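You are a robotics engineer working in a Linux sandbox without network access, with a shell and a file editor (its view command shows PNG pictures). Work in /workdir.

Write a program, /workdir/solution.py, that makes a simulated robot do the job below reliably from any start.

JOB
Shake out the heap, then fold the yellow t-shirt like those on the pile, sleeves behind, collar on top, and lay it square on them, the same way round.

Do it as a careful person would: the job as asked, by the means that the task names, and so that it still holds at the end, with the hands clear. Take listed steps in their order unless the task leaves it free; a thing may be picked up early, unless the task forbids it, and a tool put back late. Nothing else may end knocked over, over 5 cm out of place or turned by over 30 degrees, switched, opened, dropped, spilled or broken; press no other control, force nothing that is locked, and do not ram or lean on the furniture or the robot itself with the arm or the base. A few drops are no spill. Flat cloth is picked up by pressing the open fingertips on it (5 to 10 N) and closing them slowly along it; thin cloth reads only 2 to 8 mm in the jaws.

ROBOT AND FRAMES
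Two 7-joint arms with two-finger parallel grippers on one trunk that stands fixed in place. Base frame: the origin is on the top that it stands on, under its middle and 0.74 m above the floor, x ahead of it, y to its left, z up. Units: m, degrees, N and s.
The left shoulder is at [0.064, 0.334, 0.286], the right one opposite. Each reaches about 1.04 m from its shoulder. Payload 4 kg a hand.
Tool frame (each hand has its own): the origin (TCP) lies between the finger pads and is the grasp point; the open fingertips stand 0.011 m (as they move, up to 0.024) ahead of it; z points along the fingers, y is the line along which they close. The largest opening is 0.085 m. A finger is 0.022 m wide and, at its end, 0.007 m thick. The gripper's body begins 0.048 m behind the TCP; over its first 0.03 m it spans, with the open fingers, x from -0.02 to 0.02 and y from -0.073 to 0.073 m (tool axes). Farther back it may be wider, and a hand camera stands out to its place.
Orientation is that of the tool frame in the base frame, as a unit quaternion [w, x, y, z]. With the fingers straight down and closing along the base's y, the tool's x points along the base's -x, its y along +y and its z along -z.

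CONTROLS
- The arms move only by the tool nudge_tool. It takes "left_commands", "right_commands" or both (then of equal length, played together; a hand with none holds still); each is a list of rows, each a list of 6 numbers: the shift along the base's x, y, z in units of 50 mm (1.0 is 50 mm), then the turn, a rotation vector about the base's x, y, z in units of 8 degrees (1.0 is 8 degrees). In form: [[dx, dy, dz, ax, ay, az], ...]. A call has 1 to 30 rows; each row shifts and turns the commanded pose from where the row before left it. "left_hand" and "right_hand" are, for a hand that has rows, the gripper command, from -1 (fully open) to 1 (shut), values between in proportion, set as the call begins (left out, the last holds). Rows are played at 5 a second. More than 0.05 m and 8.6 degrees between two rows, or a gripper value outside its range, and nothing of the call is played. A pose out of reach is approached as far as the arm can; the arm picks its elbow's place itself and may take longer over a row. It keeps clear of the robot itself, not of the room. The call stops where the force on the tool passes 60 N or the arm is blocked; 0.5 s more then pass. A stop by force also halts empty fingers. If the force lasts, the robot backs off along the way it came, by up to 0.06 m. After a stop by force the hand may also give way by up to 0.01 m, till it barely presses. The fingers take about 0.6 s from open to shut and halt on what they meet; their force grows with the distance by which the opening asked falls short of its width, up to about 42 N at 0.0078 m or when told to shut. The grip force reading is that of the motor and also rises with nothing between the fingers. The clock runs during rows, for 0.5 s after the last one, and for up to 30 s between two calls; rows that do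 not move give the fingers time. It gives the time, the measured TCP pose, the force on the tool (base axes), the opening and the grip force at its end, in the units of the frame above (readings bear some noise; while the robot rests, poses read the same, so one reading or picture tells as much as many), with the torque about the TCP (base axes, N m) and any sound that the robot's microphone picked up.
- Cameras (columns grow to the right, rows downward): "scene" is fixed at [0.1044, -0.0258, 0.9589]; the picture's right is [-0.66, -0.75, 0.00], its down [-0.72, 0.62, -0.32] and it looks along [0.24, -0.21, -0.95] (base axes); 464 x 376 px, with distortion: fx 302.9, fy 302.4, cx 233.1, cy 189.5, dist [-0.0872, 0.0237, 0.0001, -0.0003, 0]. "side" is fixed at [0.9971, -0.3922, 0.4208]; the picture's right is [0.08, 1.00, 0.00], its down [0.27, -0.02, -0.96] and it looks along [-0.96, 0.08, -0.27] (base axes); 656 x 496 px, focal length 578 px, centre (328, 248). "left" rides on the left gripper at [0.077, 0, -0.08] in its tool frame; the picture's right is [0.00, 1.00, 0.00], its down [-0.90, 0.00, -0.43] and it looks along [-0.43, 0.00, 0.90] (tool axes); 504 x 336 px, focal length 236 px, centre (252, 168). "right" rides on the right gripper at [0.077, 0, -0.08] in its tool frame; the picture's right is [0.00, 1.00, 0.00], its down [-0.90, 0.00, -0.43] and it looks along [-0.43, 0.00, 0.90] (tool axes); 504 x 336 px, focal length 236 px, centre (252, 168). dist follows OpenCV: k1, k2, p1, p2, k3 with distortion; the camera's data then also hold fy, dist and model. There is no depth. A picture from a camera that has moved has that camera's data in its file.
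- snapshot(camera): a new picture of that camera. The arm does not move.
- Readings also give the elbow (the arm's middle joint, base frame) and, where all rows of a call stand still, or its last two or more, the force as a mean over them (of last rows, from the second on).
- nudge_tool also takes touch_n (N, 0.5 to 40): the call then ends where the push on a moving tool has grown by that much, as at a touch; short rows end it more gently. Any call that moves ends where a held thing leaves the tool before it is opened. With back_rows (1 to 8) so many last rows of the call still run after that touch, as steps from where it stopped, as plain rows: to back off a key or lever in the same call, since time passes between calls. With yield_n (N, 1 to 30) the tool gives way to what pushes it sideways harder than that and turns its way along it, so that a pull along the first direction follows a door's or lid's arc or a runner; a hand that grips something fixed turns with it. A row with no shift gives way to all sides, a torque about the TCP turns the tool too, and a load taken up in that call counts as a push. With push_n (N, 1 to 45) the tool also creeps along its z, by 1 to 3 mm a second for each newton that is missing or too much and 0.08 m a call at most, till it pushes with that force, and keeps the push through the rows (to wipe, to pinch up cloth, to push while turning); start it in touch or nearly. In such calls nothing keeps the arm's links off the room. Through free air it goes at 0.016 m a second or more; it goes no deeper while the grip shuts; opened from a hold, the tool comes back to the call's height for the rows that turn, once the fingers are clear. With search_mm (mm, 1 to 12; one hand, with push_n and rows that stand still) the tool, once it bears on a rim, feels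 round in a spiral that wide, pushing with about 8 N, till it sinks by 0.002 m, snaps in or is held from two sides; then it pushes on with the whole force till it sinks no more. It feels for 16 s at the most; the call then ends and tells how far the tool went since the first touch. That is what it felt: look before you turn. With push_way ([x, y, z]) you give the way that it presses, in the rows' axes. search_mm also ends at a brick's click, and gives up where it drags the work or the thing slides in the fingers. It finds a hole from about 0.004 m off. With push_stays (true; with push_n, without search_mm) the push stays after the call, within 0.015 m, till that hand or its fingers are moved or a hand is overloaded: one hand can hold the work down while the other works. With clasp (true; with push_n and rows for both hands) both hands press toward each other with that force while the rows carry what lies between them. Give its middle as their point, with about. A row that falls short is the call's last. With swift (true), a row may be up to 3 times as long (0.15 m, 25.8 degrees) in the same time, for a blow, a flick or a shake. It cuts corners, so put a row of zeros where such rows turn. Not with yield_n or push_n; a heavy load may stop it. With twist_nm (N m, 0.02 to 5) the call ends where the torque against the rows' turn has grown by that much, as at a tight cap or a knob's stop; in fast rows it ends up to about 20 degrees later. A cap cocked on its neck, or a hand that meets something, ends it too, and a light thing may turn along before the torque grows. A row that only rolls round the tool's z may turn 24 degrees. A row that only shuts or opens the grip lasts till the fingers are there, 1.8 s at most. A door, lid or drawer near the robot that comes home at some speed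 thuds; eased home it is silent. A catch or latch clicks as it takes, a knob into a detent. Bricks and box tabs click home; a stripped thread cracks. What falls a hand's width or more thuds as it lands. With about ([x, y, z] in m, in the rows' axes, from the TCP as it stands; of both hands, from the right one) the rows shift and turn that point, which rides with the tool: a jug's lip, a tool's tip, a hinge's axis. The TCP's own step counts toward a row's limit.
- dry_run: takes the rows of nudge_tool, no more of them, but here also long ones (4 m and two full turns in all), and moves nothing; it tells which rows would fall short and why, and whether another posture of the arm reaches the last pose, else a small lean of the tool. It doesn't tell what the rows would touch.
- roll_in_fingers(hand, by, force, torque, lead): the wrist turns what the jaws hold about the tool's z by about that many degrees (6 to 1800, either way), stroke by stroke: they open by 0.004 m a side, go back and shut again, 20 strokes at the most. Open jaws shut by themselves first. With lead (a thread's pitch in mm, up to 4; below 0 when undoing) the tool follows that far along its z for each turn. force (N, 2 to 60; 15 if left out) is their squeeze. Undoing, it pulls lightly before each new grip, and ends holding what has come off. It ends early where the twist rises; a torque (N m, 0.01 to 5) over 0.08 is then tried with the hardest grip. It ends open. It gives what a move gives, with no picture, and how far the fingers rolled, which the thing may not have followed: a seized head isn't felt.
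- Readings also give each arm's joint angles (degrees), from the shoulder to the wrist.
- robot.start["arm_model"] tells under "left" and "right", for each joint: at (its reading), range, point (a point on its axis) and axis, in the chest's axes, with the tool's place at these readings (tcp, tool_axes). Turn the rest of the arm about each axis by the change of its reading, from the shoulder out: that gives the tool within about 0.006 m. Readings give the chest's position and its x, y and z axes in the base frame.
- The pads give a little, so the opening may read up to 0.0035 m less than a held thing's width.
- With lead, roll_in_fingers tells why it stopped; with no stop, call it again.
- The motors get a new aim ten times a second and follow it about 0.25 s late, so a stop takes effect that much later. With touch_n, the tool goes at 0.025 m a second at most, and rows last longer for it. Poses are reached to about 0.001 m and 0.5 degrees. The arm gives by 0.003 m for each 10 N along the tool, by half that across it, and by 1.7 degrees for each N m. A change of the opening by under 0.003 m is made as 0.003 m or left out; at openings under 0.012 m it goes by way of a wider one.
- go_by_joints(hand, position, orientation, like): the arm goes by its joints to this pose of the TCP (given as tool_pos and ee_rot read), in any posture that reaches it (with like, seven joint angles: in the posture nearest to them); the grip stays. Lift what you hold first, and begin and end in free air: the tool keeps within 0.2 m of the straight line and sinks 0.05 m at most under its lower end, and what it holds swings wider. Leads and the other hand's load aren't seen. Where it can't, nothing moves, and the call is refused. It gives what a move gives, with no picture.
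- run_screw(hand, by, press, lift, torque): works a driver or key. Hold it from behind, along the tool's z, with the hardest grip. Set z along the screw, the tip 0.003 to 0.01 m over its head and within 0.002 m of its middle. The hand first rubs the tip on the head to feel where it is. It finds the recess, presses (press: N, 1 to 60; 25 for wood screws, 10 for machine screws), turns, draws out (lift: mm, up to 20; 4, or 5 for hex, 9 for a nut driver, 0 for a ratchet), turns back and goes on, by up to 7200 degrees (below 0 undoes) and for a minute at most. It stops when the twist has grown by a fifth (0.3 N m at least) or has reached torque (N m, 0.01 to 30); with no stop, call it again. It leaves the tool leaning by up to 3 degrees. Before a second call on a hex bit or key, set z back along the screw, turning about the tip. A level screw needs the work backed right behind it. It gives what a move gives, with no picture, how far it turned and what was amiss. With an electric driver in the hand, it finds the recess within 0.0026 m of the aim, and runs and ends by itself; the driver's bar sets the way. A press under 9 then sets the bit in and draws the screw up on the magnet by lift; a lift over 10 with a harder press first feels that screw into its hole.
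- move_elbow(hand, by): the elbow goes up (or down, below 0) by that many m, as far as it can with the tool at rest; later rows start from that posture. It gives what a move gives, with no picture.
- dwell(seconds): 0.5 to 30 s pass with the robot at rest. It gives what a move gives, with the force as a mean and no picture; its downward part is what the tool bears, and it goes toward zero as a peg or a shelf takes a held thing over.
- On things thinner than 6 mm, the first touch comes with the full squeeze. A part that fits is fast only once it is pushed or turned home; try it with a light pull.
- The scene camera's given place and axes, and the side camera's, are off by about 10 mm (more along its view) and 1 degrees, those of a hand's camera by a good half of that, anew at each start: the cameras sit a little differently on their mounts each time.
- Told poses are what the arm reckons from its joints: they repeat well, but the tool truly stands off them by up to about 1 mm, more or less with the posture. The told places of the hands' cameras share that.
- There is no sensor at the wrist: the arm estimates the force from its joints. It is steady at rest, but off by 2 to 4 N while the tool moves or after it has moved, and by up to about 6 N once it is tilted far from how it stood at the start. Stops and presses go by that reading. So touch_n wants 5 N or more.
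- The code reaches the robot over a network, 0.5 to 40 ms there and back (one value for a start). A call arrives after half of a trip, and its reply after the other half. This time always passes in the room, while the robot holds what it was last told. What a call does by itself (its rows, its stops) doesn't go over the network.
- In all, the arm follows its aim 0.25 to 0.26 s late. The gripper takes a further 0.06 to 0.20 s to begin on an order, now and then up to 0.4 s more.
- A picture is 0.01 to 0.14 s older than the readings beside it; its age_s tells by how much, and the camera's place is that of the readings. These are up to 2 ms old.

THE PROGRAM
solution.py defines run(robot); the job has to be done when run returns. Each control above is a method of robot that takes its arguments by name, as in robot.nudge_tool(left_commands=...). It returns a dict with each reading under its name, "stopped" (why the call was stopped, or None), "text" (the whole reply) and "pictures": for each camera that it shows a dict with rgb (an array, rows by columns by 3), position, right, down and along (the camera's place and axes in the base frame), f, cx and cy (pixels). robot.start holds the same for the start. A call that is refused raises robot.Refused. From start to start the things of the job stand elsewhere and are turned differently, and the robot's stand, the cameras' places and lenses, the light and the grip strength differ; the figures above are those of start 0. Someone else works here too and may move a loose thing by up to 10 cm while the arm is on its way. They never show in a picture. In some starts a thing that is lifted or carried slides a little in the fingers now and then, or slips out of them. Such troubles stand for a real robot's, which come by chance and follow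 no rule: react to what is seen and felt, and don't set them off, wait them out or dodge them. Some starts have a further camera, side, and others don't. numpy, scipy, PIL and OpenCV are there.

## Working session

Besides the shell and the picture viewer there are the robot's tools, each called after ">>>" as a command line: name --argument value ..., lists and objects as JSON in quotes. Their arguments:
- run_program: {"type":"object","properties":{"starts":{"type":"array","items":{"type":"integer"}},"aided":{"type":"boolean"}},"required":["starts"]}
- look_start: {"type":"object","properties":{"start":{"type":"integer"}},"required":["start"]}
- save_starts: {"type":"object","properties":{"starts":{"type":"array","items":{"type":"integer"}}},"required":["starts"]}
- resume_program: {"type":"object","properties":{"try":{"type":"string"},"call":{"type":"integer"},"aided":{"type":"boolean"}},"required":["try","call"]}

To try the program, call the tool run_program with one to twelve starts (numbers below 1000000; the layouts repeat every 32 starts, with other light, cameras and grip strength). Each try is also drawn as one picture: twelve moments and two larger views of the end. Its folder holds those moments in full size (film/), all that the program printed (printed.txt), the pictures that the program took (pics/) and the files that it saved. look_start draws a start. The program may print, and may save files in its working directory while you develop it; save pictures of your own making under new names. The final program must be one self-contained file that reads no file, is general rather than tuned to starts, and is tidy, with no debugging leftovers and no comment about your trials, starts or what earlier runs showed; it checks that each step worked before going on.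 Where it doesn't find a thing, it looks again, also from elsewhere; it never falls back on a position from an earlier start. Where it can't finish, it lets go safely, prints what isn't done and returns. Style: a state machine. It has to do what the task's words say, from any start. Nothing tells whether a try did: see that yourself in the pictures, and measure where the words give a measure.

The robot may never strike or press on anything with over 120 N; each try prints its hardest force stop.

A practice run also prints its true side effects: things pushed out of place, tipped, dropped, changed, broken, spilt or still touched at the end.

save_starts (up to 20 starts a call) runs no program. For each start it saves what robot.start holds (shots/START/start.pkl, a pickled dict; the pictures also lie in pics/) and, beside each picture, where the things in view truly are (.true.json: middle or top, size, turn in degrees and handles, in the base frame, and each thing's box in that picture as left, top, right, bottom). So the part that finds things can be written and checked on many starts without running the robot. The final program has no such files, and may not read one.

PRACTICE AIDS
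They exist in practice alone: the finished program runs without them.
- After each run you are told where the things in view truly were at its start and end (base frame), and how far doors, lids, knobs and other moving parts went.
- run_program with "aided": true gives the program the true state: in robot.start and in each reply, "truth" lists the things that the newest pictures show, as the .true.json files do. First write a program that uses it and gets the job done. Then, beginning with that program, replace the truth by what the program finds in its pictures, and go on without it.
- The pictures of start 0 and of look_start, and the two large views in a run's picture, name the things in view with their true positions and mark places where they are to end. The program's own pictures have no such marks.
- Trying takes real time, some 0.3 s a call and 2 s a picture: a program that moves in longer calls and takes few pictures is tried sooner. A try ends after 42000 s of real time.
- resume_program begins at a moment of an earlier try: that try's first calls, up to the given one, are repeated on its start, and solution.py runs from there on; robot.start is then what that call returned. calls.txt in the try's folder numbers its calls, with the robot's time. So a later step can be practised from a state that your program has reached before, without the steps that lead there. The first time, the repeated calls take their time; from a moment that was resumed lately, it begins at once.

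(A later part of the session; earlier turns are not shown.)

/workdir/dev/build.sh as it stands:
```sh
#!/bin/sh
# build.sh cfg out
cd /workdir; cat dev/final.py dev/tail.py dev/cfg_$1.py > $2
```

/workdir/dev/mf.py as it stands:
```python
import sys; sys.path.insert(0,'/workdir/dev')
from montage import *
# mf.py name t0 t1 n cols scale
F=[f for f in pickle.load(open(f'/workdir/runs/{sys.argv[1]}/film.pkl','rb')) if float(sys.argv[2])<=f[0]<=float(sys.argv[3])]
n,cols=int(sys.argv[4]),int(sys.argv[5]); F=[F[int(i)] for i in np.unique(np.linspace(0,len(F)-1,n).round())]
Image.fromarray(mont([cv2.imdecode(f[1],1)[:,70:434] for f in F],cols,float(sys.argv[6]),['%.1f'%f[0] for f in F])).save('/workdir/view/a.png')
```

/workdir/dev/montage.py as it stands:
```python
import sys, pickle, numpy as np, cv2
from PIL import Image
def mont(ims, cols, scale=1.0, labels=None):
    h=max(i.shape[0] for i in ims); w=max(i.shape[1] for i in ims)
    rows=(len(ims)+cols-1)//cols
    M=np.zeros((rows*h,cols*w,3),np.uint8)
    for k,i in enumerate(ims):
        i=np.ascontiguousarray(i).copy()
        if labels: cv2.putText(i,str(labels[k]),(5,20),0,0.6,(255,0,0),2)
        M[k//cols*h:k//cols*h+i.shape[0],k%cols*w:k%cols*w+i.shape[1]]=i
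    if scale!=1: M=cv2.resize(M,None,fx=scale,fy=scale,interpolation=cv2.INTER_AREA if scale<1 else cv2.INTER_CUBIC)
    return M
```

View /workdir/view/a.png

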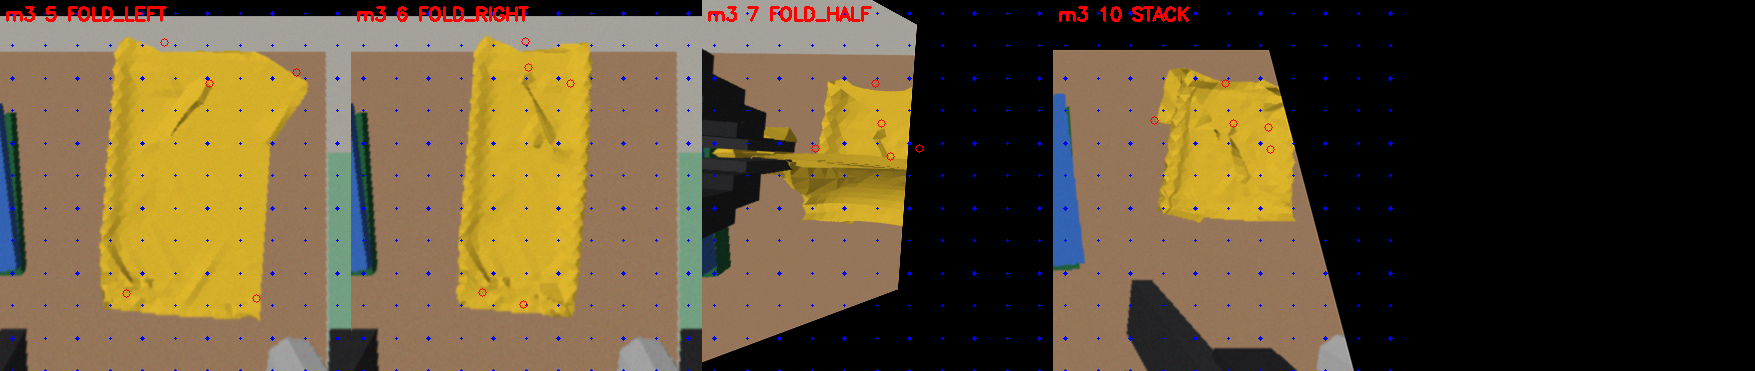

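```bash
cd /workdir; cat > dev/cfg_mock.py <<'E'
WATCH = lambda state, k: False
HALT = lambda job: job.seen.count('RECOVER') > int(os.environ.get('REC', 0))
def SETUP(job):
    job.heaped = False
    exec(os.environ.get('DO', ''))
E
dev/build.sh mock mock/p.py
(RESUME=1 FILM=3 HALT=FOLD_LEFT DO="job.state=State.TURN_OVER" python3 dev/mock.py /workdir/mock/p.py 2 h3_DRAPE.pkl m4 > mock/o1.txt 2>&1 &)
for P in "(0.29,0.334,29)" "(0.395,0.35,-18)" "(0.276,0.2,-18)" "(0.39,0.34,25)"; do PILE=$P RESUME=1 HALT=INSPECT DO="job.arms.move({'left':[pose(0.32,0.29,0.336,0,11)]})" python3 dev/mock.py /workdir/mock/p.py 2 h3_STACK.pkl m5; grep -A3 -E "STACK nudge" runs/m5/log.txt | tail -17 | cut -c1-150; done; cat mock/o1.txt
```

```text
halted at INSPECT
m5 sim 180 real 36 x -0.136 0.068 (-.122 .122) y -0.146 0.103 (.1075) z 0.001 0.083 neck [-0.093 -0.021  0.046]
[(175.0, 'SHORT right 0.04'), (177.7, 'SHORT left 0.01'), (179.7, 'OWNBASE left'), (179.7, 'SHORT left 0.01')]
      l [0.401, -0.08, 0.31] [86, -2, -25] 0.01 [-1.6, -23.5, 0.1] [34, 19, -4, 84, -22, 64, -116] e [0.18, 0.26, 0.68]
      r [0.39, -0.218, 0.31] [86, 2, 25] 0.01 [2.1, 23.6, -0.3] [-15, 3, -10, 104, -25, 74, 98] e [0.08, -0.34, 0.71]
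9 STACK nudge 11  t 175.0 real 26 stop None
      l [0.379, 0.455, 0.25] [119, 12, -22] 0.01 [11.4, -24.4, -0.4] [-16, 11, 35, 108, -31, 75, -57] e [0.14, 0.36, 0.7]
      r [0.44, 0.328, 0.247] [118, -11, 23] 0.01 [-11.3, 24.3, -0.2] [50, 69, -18, 2, -6, 97, 63] e [0.32, -0.04, 0.44]
      # SHORT right 0.04
10 STACK nudge 11  t 177.7 real 31 stop None
      l [0.188, 0.357, 0.068] [68, 5, -32] 0.01 [15.4, -32.1, 0.1] [-106, 45, -62, 145, 24, 35, -46] e [-0.03, 0.61, 0.59]
      r [0.251, 0.227, 0.066] [169, -23, 22] 0.01 [-16.2, 32.4, 0.2] [34, 55, -37, 84, -3, 42, 115] e [0.35, -0.15, 0.53]
      # SHORT left 0.01
11 STACK nudge 1 left_hand=0.29 right_hand=0.29 t 178.4 real 33 stop None
      l [0.188, 0.357, 0.068] [68, 5, -32] 0.03 [0.3, -0.4, -0.5] [-106, 45, -62, 145, 24, 35, -46] e [-0.03, 0.61, 0.59]
      r [0.251, 0.227, 0.066] [169, -23, 22] 0.03 [-0.3, -0.1, -0.3] [34, 55, -37, 84, -3, 42, 115] e [0.35, -0.15, 0.53]
12 STACK nudge 4  t 179.7 real 36 stop None
      l [0.15, 0.381, 0.16] [69, 6, -31] 0.03 [0.2, 0.1, 0.1] [-135, 50, -99, 137, 21, 67, -53] e [-0.17, 0.55, 0.56]
      r [0.259, 0.181, 0.16] [169, -23, 22] 0.03 [-0.2, 0.2, 0.3] [27, 44, -41, 87, -6, 51, 115] e [0.32, -0.21, 0.59]
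      # OWNBASE left
halted at INSPECT
m5 sim 179 real 30 x -0.120 0.075 (-.122 .122) y -0.145 0.103 (.1075) z 0.001 0.080 neck [-0.094 -0.049  0.046]
[]
      r [0.462, -0.223, -0.001] [41, -4, 5] 0.01 [2.8, 13.4, -0.0] [17, 41, 10, 109, -20, 35, 48] e [0.33, -0.25, 0.6]
8 STACK nudge 9  t 172.3 real 16 stop None
      l [0.401, -0.08, 0.31] [86, -2, -25] 0.01 [-1.6, -23.6, 0.1] [34, 19, -4, 84, -21, 64, -116] e [0.18, 0.26, 0.68]
      r [0.391, -0.218, 0.31] [86, 2, 25] 0.01 [2.1, 23.7, -0.3] [-15, 3, -10, 104, -25, 74, 98] e [0.08, -0.34, 0.71]
9 STACK nudge 9  t 174.6 real 19 stop None
      l [0.55, 0.366, 0.25] [72, -8, -24] 0.01 [-7.7, -22.9, -0.2] [-15, 37, 6, 66, -23, 93, -50] e [0.3, 0.4, 0.62]
      r [0.507, 0.235, 0.25] [72, 8, 24] 0.01 [7.8, 22.8, -0.4] [40, 43, -16, 57, 2, 58, 21] e [0.28, -0.15, 0.6]
10 STACK nudge 11  t 177.3 real 23 stop None
      l [0.34, 0.437, 0.066] [22, -19, -25] 0.01 [-9.7, -28.8, 0.3] [-35, 41, -4, 104, -9, 66, 17] e [0.28, 0.49, 0.6]
      r [0.296, 0.306, 0.066] [122, 0, 32] 0.01 [8.9, 28.9, -0.0] [48, 49, -26, 90, 15, 16, 48] e [0.28, -0.1, 0.56]
11 STACK nudge 1 left_hand=0.29 right_hand=0.29 t 178.0 real 26 stop None
      l [0.34, 0.437, 0.066] [22, -19, -25] 0.03 [0.3, -0.4, -0.5] [-35, 41, -4, 104, -9, 66, 17] e [0.28, 0.49, 0.6]
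      r [0.296, 0.306, 0.066] [122, 0, 32] 0.03 [-0.3, -0.1, -0.3] [48, 49, -26, 90, 15, 16, 48] e [0.28, -0.1, 0.56]
12 STACK nudge 4  t 179.3 real 29 stop None
      l [0.34, 0.484, 0.16] [22, -19, -25] 0.03 [0.2, 0.1, 0.1] [-39, 34, -2, 94, -7, 83, 18] e [0.24, 0.48, 0.64]
      r [0.267, 0.268, 0.16] [122, 0, 32] 0.03 [-0.2, 0.2, 0.3] [44, 36, -31, 95, 12, 23, 46] e [0.24, -0.16, 0.63]
STATE INSPECT t 179.3 face_up False span 0.44763749740626946 grabs 6
halted at INSPECT
m5 sim 179 real 29 x -0.134 0.076 (-.122 .122) y -0.154 0.100 (.1075) z 0.001 0.076 neck [-0.097 -0.019  0.043]
[]
      r [0.462, -0.224, -0.001] [41, -4, 5] 0.01 [2.8, 13.4, -0.0] [17, 41, 10, 110, -21, 35, 48] e [0.33, -0.25, 0.6]
8 STACK nudge 9  t 172.3 real 18 stop None
      l [0.401, -0.08, 0.31] [86, -2, -25] 0.01 [-1.6, -23.5, 0.1] [34, 19, -4, 84, -22, 64, -116] e [0.18, 0.26, 0.68]
      r [0.39, -0.218, 0.31] [86, 2, 25] 0.01 [2.1, 23.6, -0.3] [-15, 3, -10, 104, -25, 74, 98] e [0.08, -0.34, 0.71]
9 STACK nudge 7  t 174.2 real 21 stop None
      l [0.429, 0.216, 0.25] [72, -8, -24] 0.01 [-7.7, -22.8, -0.2] [0, 18, 4, 97, -25, 76, -59] e [0.19, 0.34, 0.69]
      r [0.385, 0.085, 0.25] [72, 8, 24] 0.01 [7.8, 22.7, -0.4] [24, 18, -27, 100, -2, 41, 24] e [0.18, -0.28, 0.69]
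10 STACK nudge 11  t 176.9 real 25 stop None
      l [0.218, 0.286, 0.066] [22, -19, -25] 0.01 [-9.8, -28.9, 0.3] [-23, 29, -3, 137, -23, 44, 19] e [0.25, 0.41, 0.65]
      r [0.174, 0.155, 0.066] [122, 0, 32] 0.01 [9.0, 29.0, -0.0] [58, 33, -15, 127, 17, -10, 35] e [0.18, -0.14, 0.64]
11 STACK nudge 1 left_hand=0.29 right_hand=0.29 t 177.6 real 26 stop None
      l [0.218, 0.286, 0.066] [22, -19, -25] 0.03 [0.3, -0.4, -0.5] [-23, 29, -3, 137, -23, 44, 19] e [0.25, 0.41, 0.65]
      r [0.174, 0.155, 0.066] [122, 0, 32] 0.03 [-0.3, -0.1, -0.3] [58, 33, -15, 127, 17, -10, 35] e [0.18, -0.14, 0.64]
12 STACK nudge 4  t 178.9 real 28 stop None
      l [0.218, 0.334, 0.16] [22, -19, -25] 0.03 [0.2, 0.1, 0.1] [-27, 15, 2, 128, -14, 68, 16] e [0.15, 0.38, 0.69]
      r [0.146, 0.117, 0.16] [122, 0, 32] 0.03 [-0.2, 0.2, 0.3] [42, 17, -36, 129, 17, 7, 31] e [0.15, -0.25, 0.69]
STATE INSPECT t 178.9 face_up False span 0.44763749740626946 grabs 6
halted at INSPECT
m5 sim 180 real 25 x -0.142 0.078 (-.122 .122) y -0.150 0.107 (.1075) z 0.001 0.075 neck [-0.121 -0.015  0.036]
[(175.0, 'SHORT right 0.09'), (177.7, 'SHORT right 0.03')]
      l [0.401, -0.08, 0.31] [86, -2, -25] 0.01 [-1.6, -23.5, 0.1] [34, 19, -4, 84, -22, 64, -116] e [0.18, 0.26, 0.68]
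      r [0.39, -0.218, 0.31] [86, 2, 25] 0.01 [2.1, 23.6, -0.3] [-15, 3, -10, 104, -25, 74, 98] e [0.08, -0.34, 0.71]
9 STACK nudge 11  t 175.0 real 17 stop None
      l [0.489, 0.454, 0.25] [115, 10, -23] 0.01 [8.7, -36.5, -1.1] [-19, 23, 23, 91, -33, 77, -64] e [0.21, 0.39, 0.67]
      r [0.525, 0.308, 0.239] [113, -6, 28] 0.01 [-8.6, 36.5, 0.6] [44, 70, 5, 2, -28, 92, 65] e [0.35, -0.06, 0.43]
      # SHORT right 0.09
10 STACK nudge 11  t 177.7 real 21 stop None
      l [0.287, 0.362, 0.066] [65, 3, -31] 0.01 [12.3, -27.6, 0.3] [-38, 29, 9, 135, -40, 46, 18] e [0.22, 0.46, 0.65]
      r [0.345, 0.236, 0.066] [165, -22, 23] 0.01 [-13.1, 27.8, -0.0] [47, 54, -1, 72, -37, 58, 139] e [0.3, -0.09, 0.53]
      # SHORT right 0.03
11 STACK nudge 1 left_hand=0.29 right_hand=0.29 t 178.4 real 22 stop None
      l [0.287, 0.362, 0.066] [65, 3, -31] 0.03 [0.3, -0.4, -0.5] [-38, 29, 9, 135, -40, 46, 18] e [0.22, 0.46, 0.65]
      r [0.345, 0.236, 0.066] [165, -22, 23] 0.03 [-0.3, -0.1, -0.3] [47, 54, -1, 72, -37, 58, 139] e [0.3, -0.09, 0.53]
12 STACK nudge 4  t 179.7 real 25 stop None
      l [0.255, 0.397, 0.16] [65, 3, -31] 0.03 [0.2, 0.1, 0.1] [-41, 15, 16, 128, -26, 66, 9] e [0.14, 0.4, 0.69]
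      r [0.35, 0.189, 0.16] [165, -22, 23] 0.03 [-0.2, 0.2, 0.3] [44, 43, 0, 75, -35, 66, 137] e [0.27, -0.13, 0.59]
STATE INSPECT t 179.7 face_up False span 0.44763749740626946 grabs 6
DRAPE: the shirt does not lie flat.
halted at RECOVER
m4 sim 147 real 40 x -0.244 0.178 (-.122 .122) y -0.596 -0.154 (.1075) z -0.005 0.037 neck [ 0.154 -0.388  0.001]
[(115.1, 'SHORT right 0.03'), (117.1, 'ARMS 0.11 upper upper'), (117.1, 'SHORT right 0.05'), (119.4, 'POLE right'), (119.4, 'SHORT left 0.01'), (140.7, 'OWNBASE right'), (143.0, 'OWNBASE right')]
```

```bash
cd /workdir; grep -v "pile" runs/m4/log.txt | cut -c1-160 | head -90; python3 dev/mf.py m4 111 147 24 6 0.8
```

```text
1 snap right  idx 0
      truth [[0.487, -0.298, 0.499], [0.522, 0.009, 0.467], [0.475, 0.035, 0.136], [0.453, -0.303, 0.133]] [0.473, -0.123, 0.091] 0 0.524
STATE TURN_OVER t 111.4 face_up False span 0.44763749740626946 grabs 6
2 TURN_OVER nudge 16  t 115.1 real 4 stop None
      l [0.512, -0.053, 0.02] [-143, -6, 27] 0.0027 [-1.3, 0.1, -0.1] [41, 84, -56, 20, 66, 111, 87] e [0.38, 0.06, 0.34]
      r [0.232, -0.111, 0.022] [-12, -9, 26] 0.0033 [1.5, -0.3, 0.2] [-115, -76, -88, 145, -77, 107, 68] e [0.23, 0.05, 0.38]
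      # SHORT right 0.03
3 TURN_OVER nudge 1 left_hand=0.44 right_hand=0.44 t 115.8 real 5 stop None
      l [0.512, -0.053, 0.02] [-143, -6, 27] 0.024 [0.3, -0.7, 0.1] [41, 84, -56, 20, 66, 111, 87] e [0.38, 0.06, 0.34]
      r [0.232, -0.111, 0.022] [-12, -9, 26] 0.024 [-0.1, 0.1, -0.2] [-115, -76, -88, 145, -77, 107, 68] e [0.23, 0.05, 0.38]
4 TURN_OVER nudge 4  t 117.1 real 6 stop None
      l [0.529, -0.014, 0.1] [-143, -6, 29] 0.024 [-0.3, -0.4, -0.1] [39, 77, -51, 21, 62, 117, 92] e [0.38, 0.08, 0.39]
      r [0.197, -0.081, 0.107] [-12, -8, 28] 0.024 [-0.0, -0.1, -0.1] [-98, -49, -83, 145, -67, 89, 47] e [0.09, -0.01, 0.56]
      # ARMS 0.11 upper upper
      # SHORT right 0.05
5 TURN_OVER nudge 9 left_hand=-1 right_hand=-1 t 119.4 real 8 stop None
      l [0.315, 0.202, 0.336] [0, 11, 0] 0.085 [-0.6, 0.0, 0.2] [83, -16, 36, 109, 18, 78, -51] e [0.05, 0.44, 0.69]
      r [0.38, -0.13, 0.445] [0, 5, 0] 0.085 [-0.2, -0.2, -0.2] [-96, -35, -70, 69, -39, 114, 10] e [0.08, -0.09, 0.63]
      # POLE right
      # SHORT left 0.01
6 TURN_OVER elbow 0  t 120.4 real 10 stop None
      l [0.315, 0.202, 0.336] [0, 11, 0] 0.085 [-0.2, -0.0, 0.3] [83, -16, 36, 109, 18, 78, -51] e [0.05, 0.44, 0.69]
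      r [0.38, -0.13, 0.445] [0, 5, 0] 0.085 [0.2, 0.3, -0.3] [-145, -6, -175, 70, 2, 99, -29] e [0.09, -0.29, 0.7]
7 TURN_OVER joints 0  t 122.4 real 12 stop None
      l [0.315, 0.202, 0.336] [0, 11, 0] 0.085 [-0.6, 0.3, 0.2] [42, -11, 6, 108, 8, 75, -37] e [0.0, 0.39, 0.7]
      r [0.38, -0.13, 0.445] [0, 5, 0] 0.085 [-0.1, 0.2, 0.2] [-145, -6, -175, 70, 2, 99, -29] e [0.09, -0.29, 0.7]
8 TURN_OVER joints 0  t 124.4 real 13 stop None
      l [0.315, 0.202, 0.336] [0, 11, 0] 0.085 [-0.0, 0.1, 0.3] [42, -11, 6, 108, 8, 75, -37] e [0.0, 0.39, 0.7]
      r [0.38, -0.13, 0.445] [0, 5, 0] 0.085 [-0.3, -0.2, -0.1] [32, 7, -2, 70, 3, 99, -34] e [0.1, -0.31, 0.7]
9 snap right  idx 1
      truth [[0.218, -0.147, 0.005], [0.556, -0.086, -0.003], [0.555, -0.309, -0.096], [0.222, -0.364, 0.008]] [0.401, -0.328, 0.001] 0 0.036
STATE TAKE_HEM t 124.4 face_up False span 0.44763749740626946 grabs 6
   > corner (array([ 0.207, -0.113]), 'near', array([ 0.189, -0.096]), 147)
   > corner (array([ 0.543, -0.052]), 'near', array([ 0.531, -0.024]), 57)
10 TAKE_HEM nudge 9 left_hand=0.11 right_hand=0.11 t 126.7 real 15 stop None
      l [0.217, -0.12, 0.08] [57, 0, 0] 0.038 [-0.4, -0.2, -0.7] [67, 36, -6, 97, 5, 47, -132] e [0.16, 0.1, 0.63]
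      r [0.532, -0.063, 0.08] [147, 0, 0] 0.038 [-0.3, 0.3, 0.4] [16, 45, -24, 82, 20, 57, 103] e [0.35, -0.25, 0.58]
11 snap left  idx 2
      truth [[0.218, -0.147, 0.005], [0.556, -0.086, -0.003], [0.555, -0.309, -0.096], [0.222, -0.364, 0.008]] [0.401, -0.328, 0.001] 0 0.036
12 snap right  idx 3
      truth [[0.218, -0.147, 0.005], [0.556, -0.086, -0.003], [0.555, -0.309, -0.096], [0.222, -0.364, 0.008]] [0.401, -0.328, 0.001] 0 0.036
   > corner (array([ 0.219, -0.107]), 'near', array([ 0.207, -0.113]), 147)
   > corner (array([ 0.555, -0.045]), 'near', array([ 0.543, -0.052]), 57)
13 TAKE_HEM nudge 3  t 127.8 real 17 stop None
      l [0.23, -0.114, 0.003] [57, 0, 0] 0.038 [-0.3, -0.1, -0.4] [66, 44, -5, 100, 6, 36, -131] e [0.19, 0.07, 0.59]
      r [0.532, -0.055, 0.003] [147, 0, 0] 0.038 [0.3, 0.2, -0.4] [18, 52, -21, 84, 22, 48, 100] e [0.38, -0.23, 0.55]
14 TAKE_HEM nudge 3 push_n=7 t 129.0 real 18 stop None
      l [0.242, -0.111, 0.001] [57, 0, 0] 0.038 [-0.3, 0.8, -0.4] [64, 44, -5, 100, 6, 36, -130] e [0.19, 0.07, 0.59]
      r [0.52, -0.058, 0.001] [147, 0, 0] 0.038 [0.3, 0.4, -0.2] [18, 51, -21, 87, 23, 46, 99] e [0.37, -0.23, 0.55]
15 TAKE_HEM nudge 1 push_n=7 left_hand=1 right_hand=1 t 131.0 real 20 stop None
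      l [0.242, -0.111, 0.001] [57, 0, 0] 0.0048 [4.3, 1.2, -0.0] [64, 44, -5, 100, 6, 36, -130] e [0.19, 0.07, 0.59]
      r [0.52, -0.058, 0.001] [147, 0, 0] 0.0051 [-4.0, -0.5, 0.3] [18, 51, -21, 87, 23, 46, 99] e [0.37, -0.23, 0.55]
16 TAKE_HEM nudge 11  t 133.7 real 23 stop None
      l [0.516, 0.012, 0.5] [-96, 35, -4] 0.0048 [-1.7, -10.9, -0.3] [26, 16, -33, 62, 35, 82, 42] e [0.16, 0.29, 0.69]
      r [0.484, -0.292, 0.5] [84, 35, -4] 0.0051 [1.5, 11.2, 0.0] [-22, -10, -27, 85, 2, 69, 78] e [-0.01, -0.31, 0.7]
17 TAKE_HEM nudge 4  t 135.0 real 25 stop None
      l [0.516, 0.012, 0.5] [-96, 35, -4] 0.0048 [-0.9, -11.0, -0.1] [26, 16, -34, 62, 35, 82, 41] e [0.16, 0.29, 0.69]
      r [0.484, -0.292, 0.5] [84, 35, -4] 0.0051 [1.5, 11.1, -0.4] [-23, -10, -27, 85, 2, 69, 78] e [-0.01, -0.31, 0.7]
STATE DRAPE t 135.0 face_up False span 0.44763749740626946 grabs 6
18 DRAPE nudge 16  t 138.7 real 29 stop None
      l [0.175, 0.026, 0.018] [-141, -33, 3] 0.0048 [-1.2, -9.4, -0.1] [15, 60, -52, 107, 23, 53, 66] e [0.41, 0.24, 0.5]
      r [0.144, -0.273, 0.018] [129, -33, 3] 0.0051 [1.0, 9.2, 0.1] [-18, 46, -35, 140, 23, 35, 91] e [0.34, -0.43, 0.58]
19 DRAPE nudge 1 left_hand=0.44 right_hand=0.44 t 139.4 real 30 stop None
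      l [0.175, 0.026, 0.018] [-141, -33, 3] 0.024 [-0.2, -0.2, 0.1] [15, 60, -52, 107, 23, 53, 66] e [0.41, 0.24, 0.5]
      r [0.144, -0.273, 0.018] [129, -33, 3] 0.024 [-0.4, 0.3, -0.5] [-18, 46, -35, 140, 23, 35, 91] e [0.34, -0.43, 0.58]
20 DRAPE nudge 4  t 140.7 real 32 stop None
      l [0.149, 0.057, 0.1] [-141, -36, 4] 0.024 [0.1, -0.3, -0.1] [8, 52, -60, 111, 15, 60, 66] e [0.39, 0.29, 0.55]
      r [0.111, -0.299, 0.1] [129, -36, 4] 0.024 [-0.2, -0.2, -0.0] [-33, 32, -47, 141, 12, 52, 101] e [0.24, -0.46, 0.65]
      # OWNBASE right
21 DRAPE nudge 9 left_hand=-1 right_hand=-1 t 143.0 real 34 stop None
      l [0.315, 0.202, 0.336] [0, 11, 0] 0.085 [-0.2, -0.3, -0.6] [-24, -15, -41, 107, -7, 75, -16] e [-0.05, 0.29, 0.69]
      r [0.38, -0.13, 0.445] [0, 5, 0] 0.085 [0.1, -0.6, 0.2] [-11, 13, -61, 69, 15, 101, -46] e [0.15, -0.35, 0.7]
      # OWNBASE right
22 DRAPE joints 0  t 145.0 real 36 stop None
      l [0.315, 0.202, 0.336] [0, 11, 0] 0.085 [0.2, 0.2, -0.7] [23, -11, -8, 107, 4, 74, -32] e [-0.01, 0.37, 0.7]
      r [0.38, -0.13, 0.445] [0, 5, 0] 0.085 [-0.1, 0.2, -0.1] [-11, 13, -61, 69, 15, 101, -46] e [0.15, -0.35, 0.7]
23 DRAPE joints 0  t 147.0 real 38 stop None
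      l [0.315, 0.202, 0.336] [0, 11, 0] 0.085 [-0.1, -0.2, -0.2] [23, -11, -8, 107, 4, 74, -32] e [-0.01, 0.37, 0.7]
      r [0.38, -0.13, 0.445] [0, 5, 0] 0.085 [0.1, 0.5, 0.3] [42, 6, 9, 70, 2, 99, -33] e [0.1, -0.3, 0.7]
24 snap left  idx 4
      truth [[0.212, -0.053, 0.002], [0.196, -0.158, 0.001], [0.461, -0.361, 0.008], [0.497, 0.051, 0.001]] [0.534, -0.158, 0.001] 0 0.037
   > rectangle ('[0.336, 0.202] 6.6', array([0.216, 0.245]))
25 snap right  idx 5
      truth [[0.212, -0.053, 0.002], [0.196, -0.158, 0.001], [0.461, -0.361, 0.008], [0.497, 0.051, 0.001]] [0.534, -0.158, 0.001] 0 0.037
   > body_frame ('[0.142, -0.11] -11.0', [(-95, 94), (-124, 136), (-161, 162), (-170, 168), (-165, 186), (-176, 218), (-199, 210), (-154, 134)], 'print', np.Tru
PRINT DRAPE: the shirt does not lie flat.
STATE RECOVER t 147.0 face_up False span 0.44763749740626946 grabs 6
PRINT halted at RECOVER
26 snap side end idx 6
      truth [[0.212, -0.053, 0.002], [0.196, -0.158, 0.001], [0.461, -0.361, 0.008], [0.497, 0.051, 0.001]] [0.534, -0.158, 0.001] 0 0.037
```

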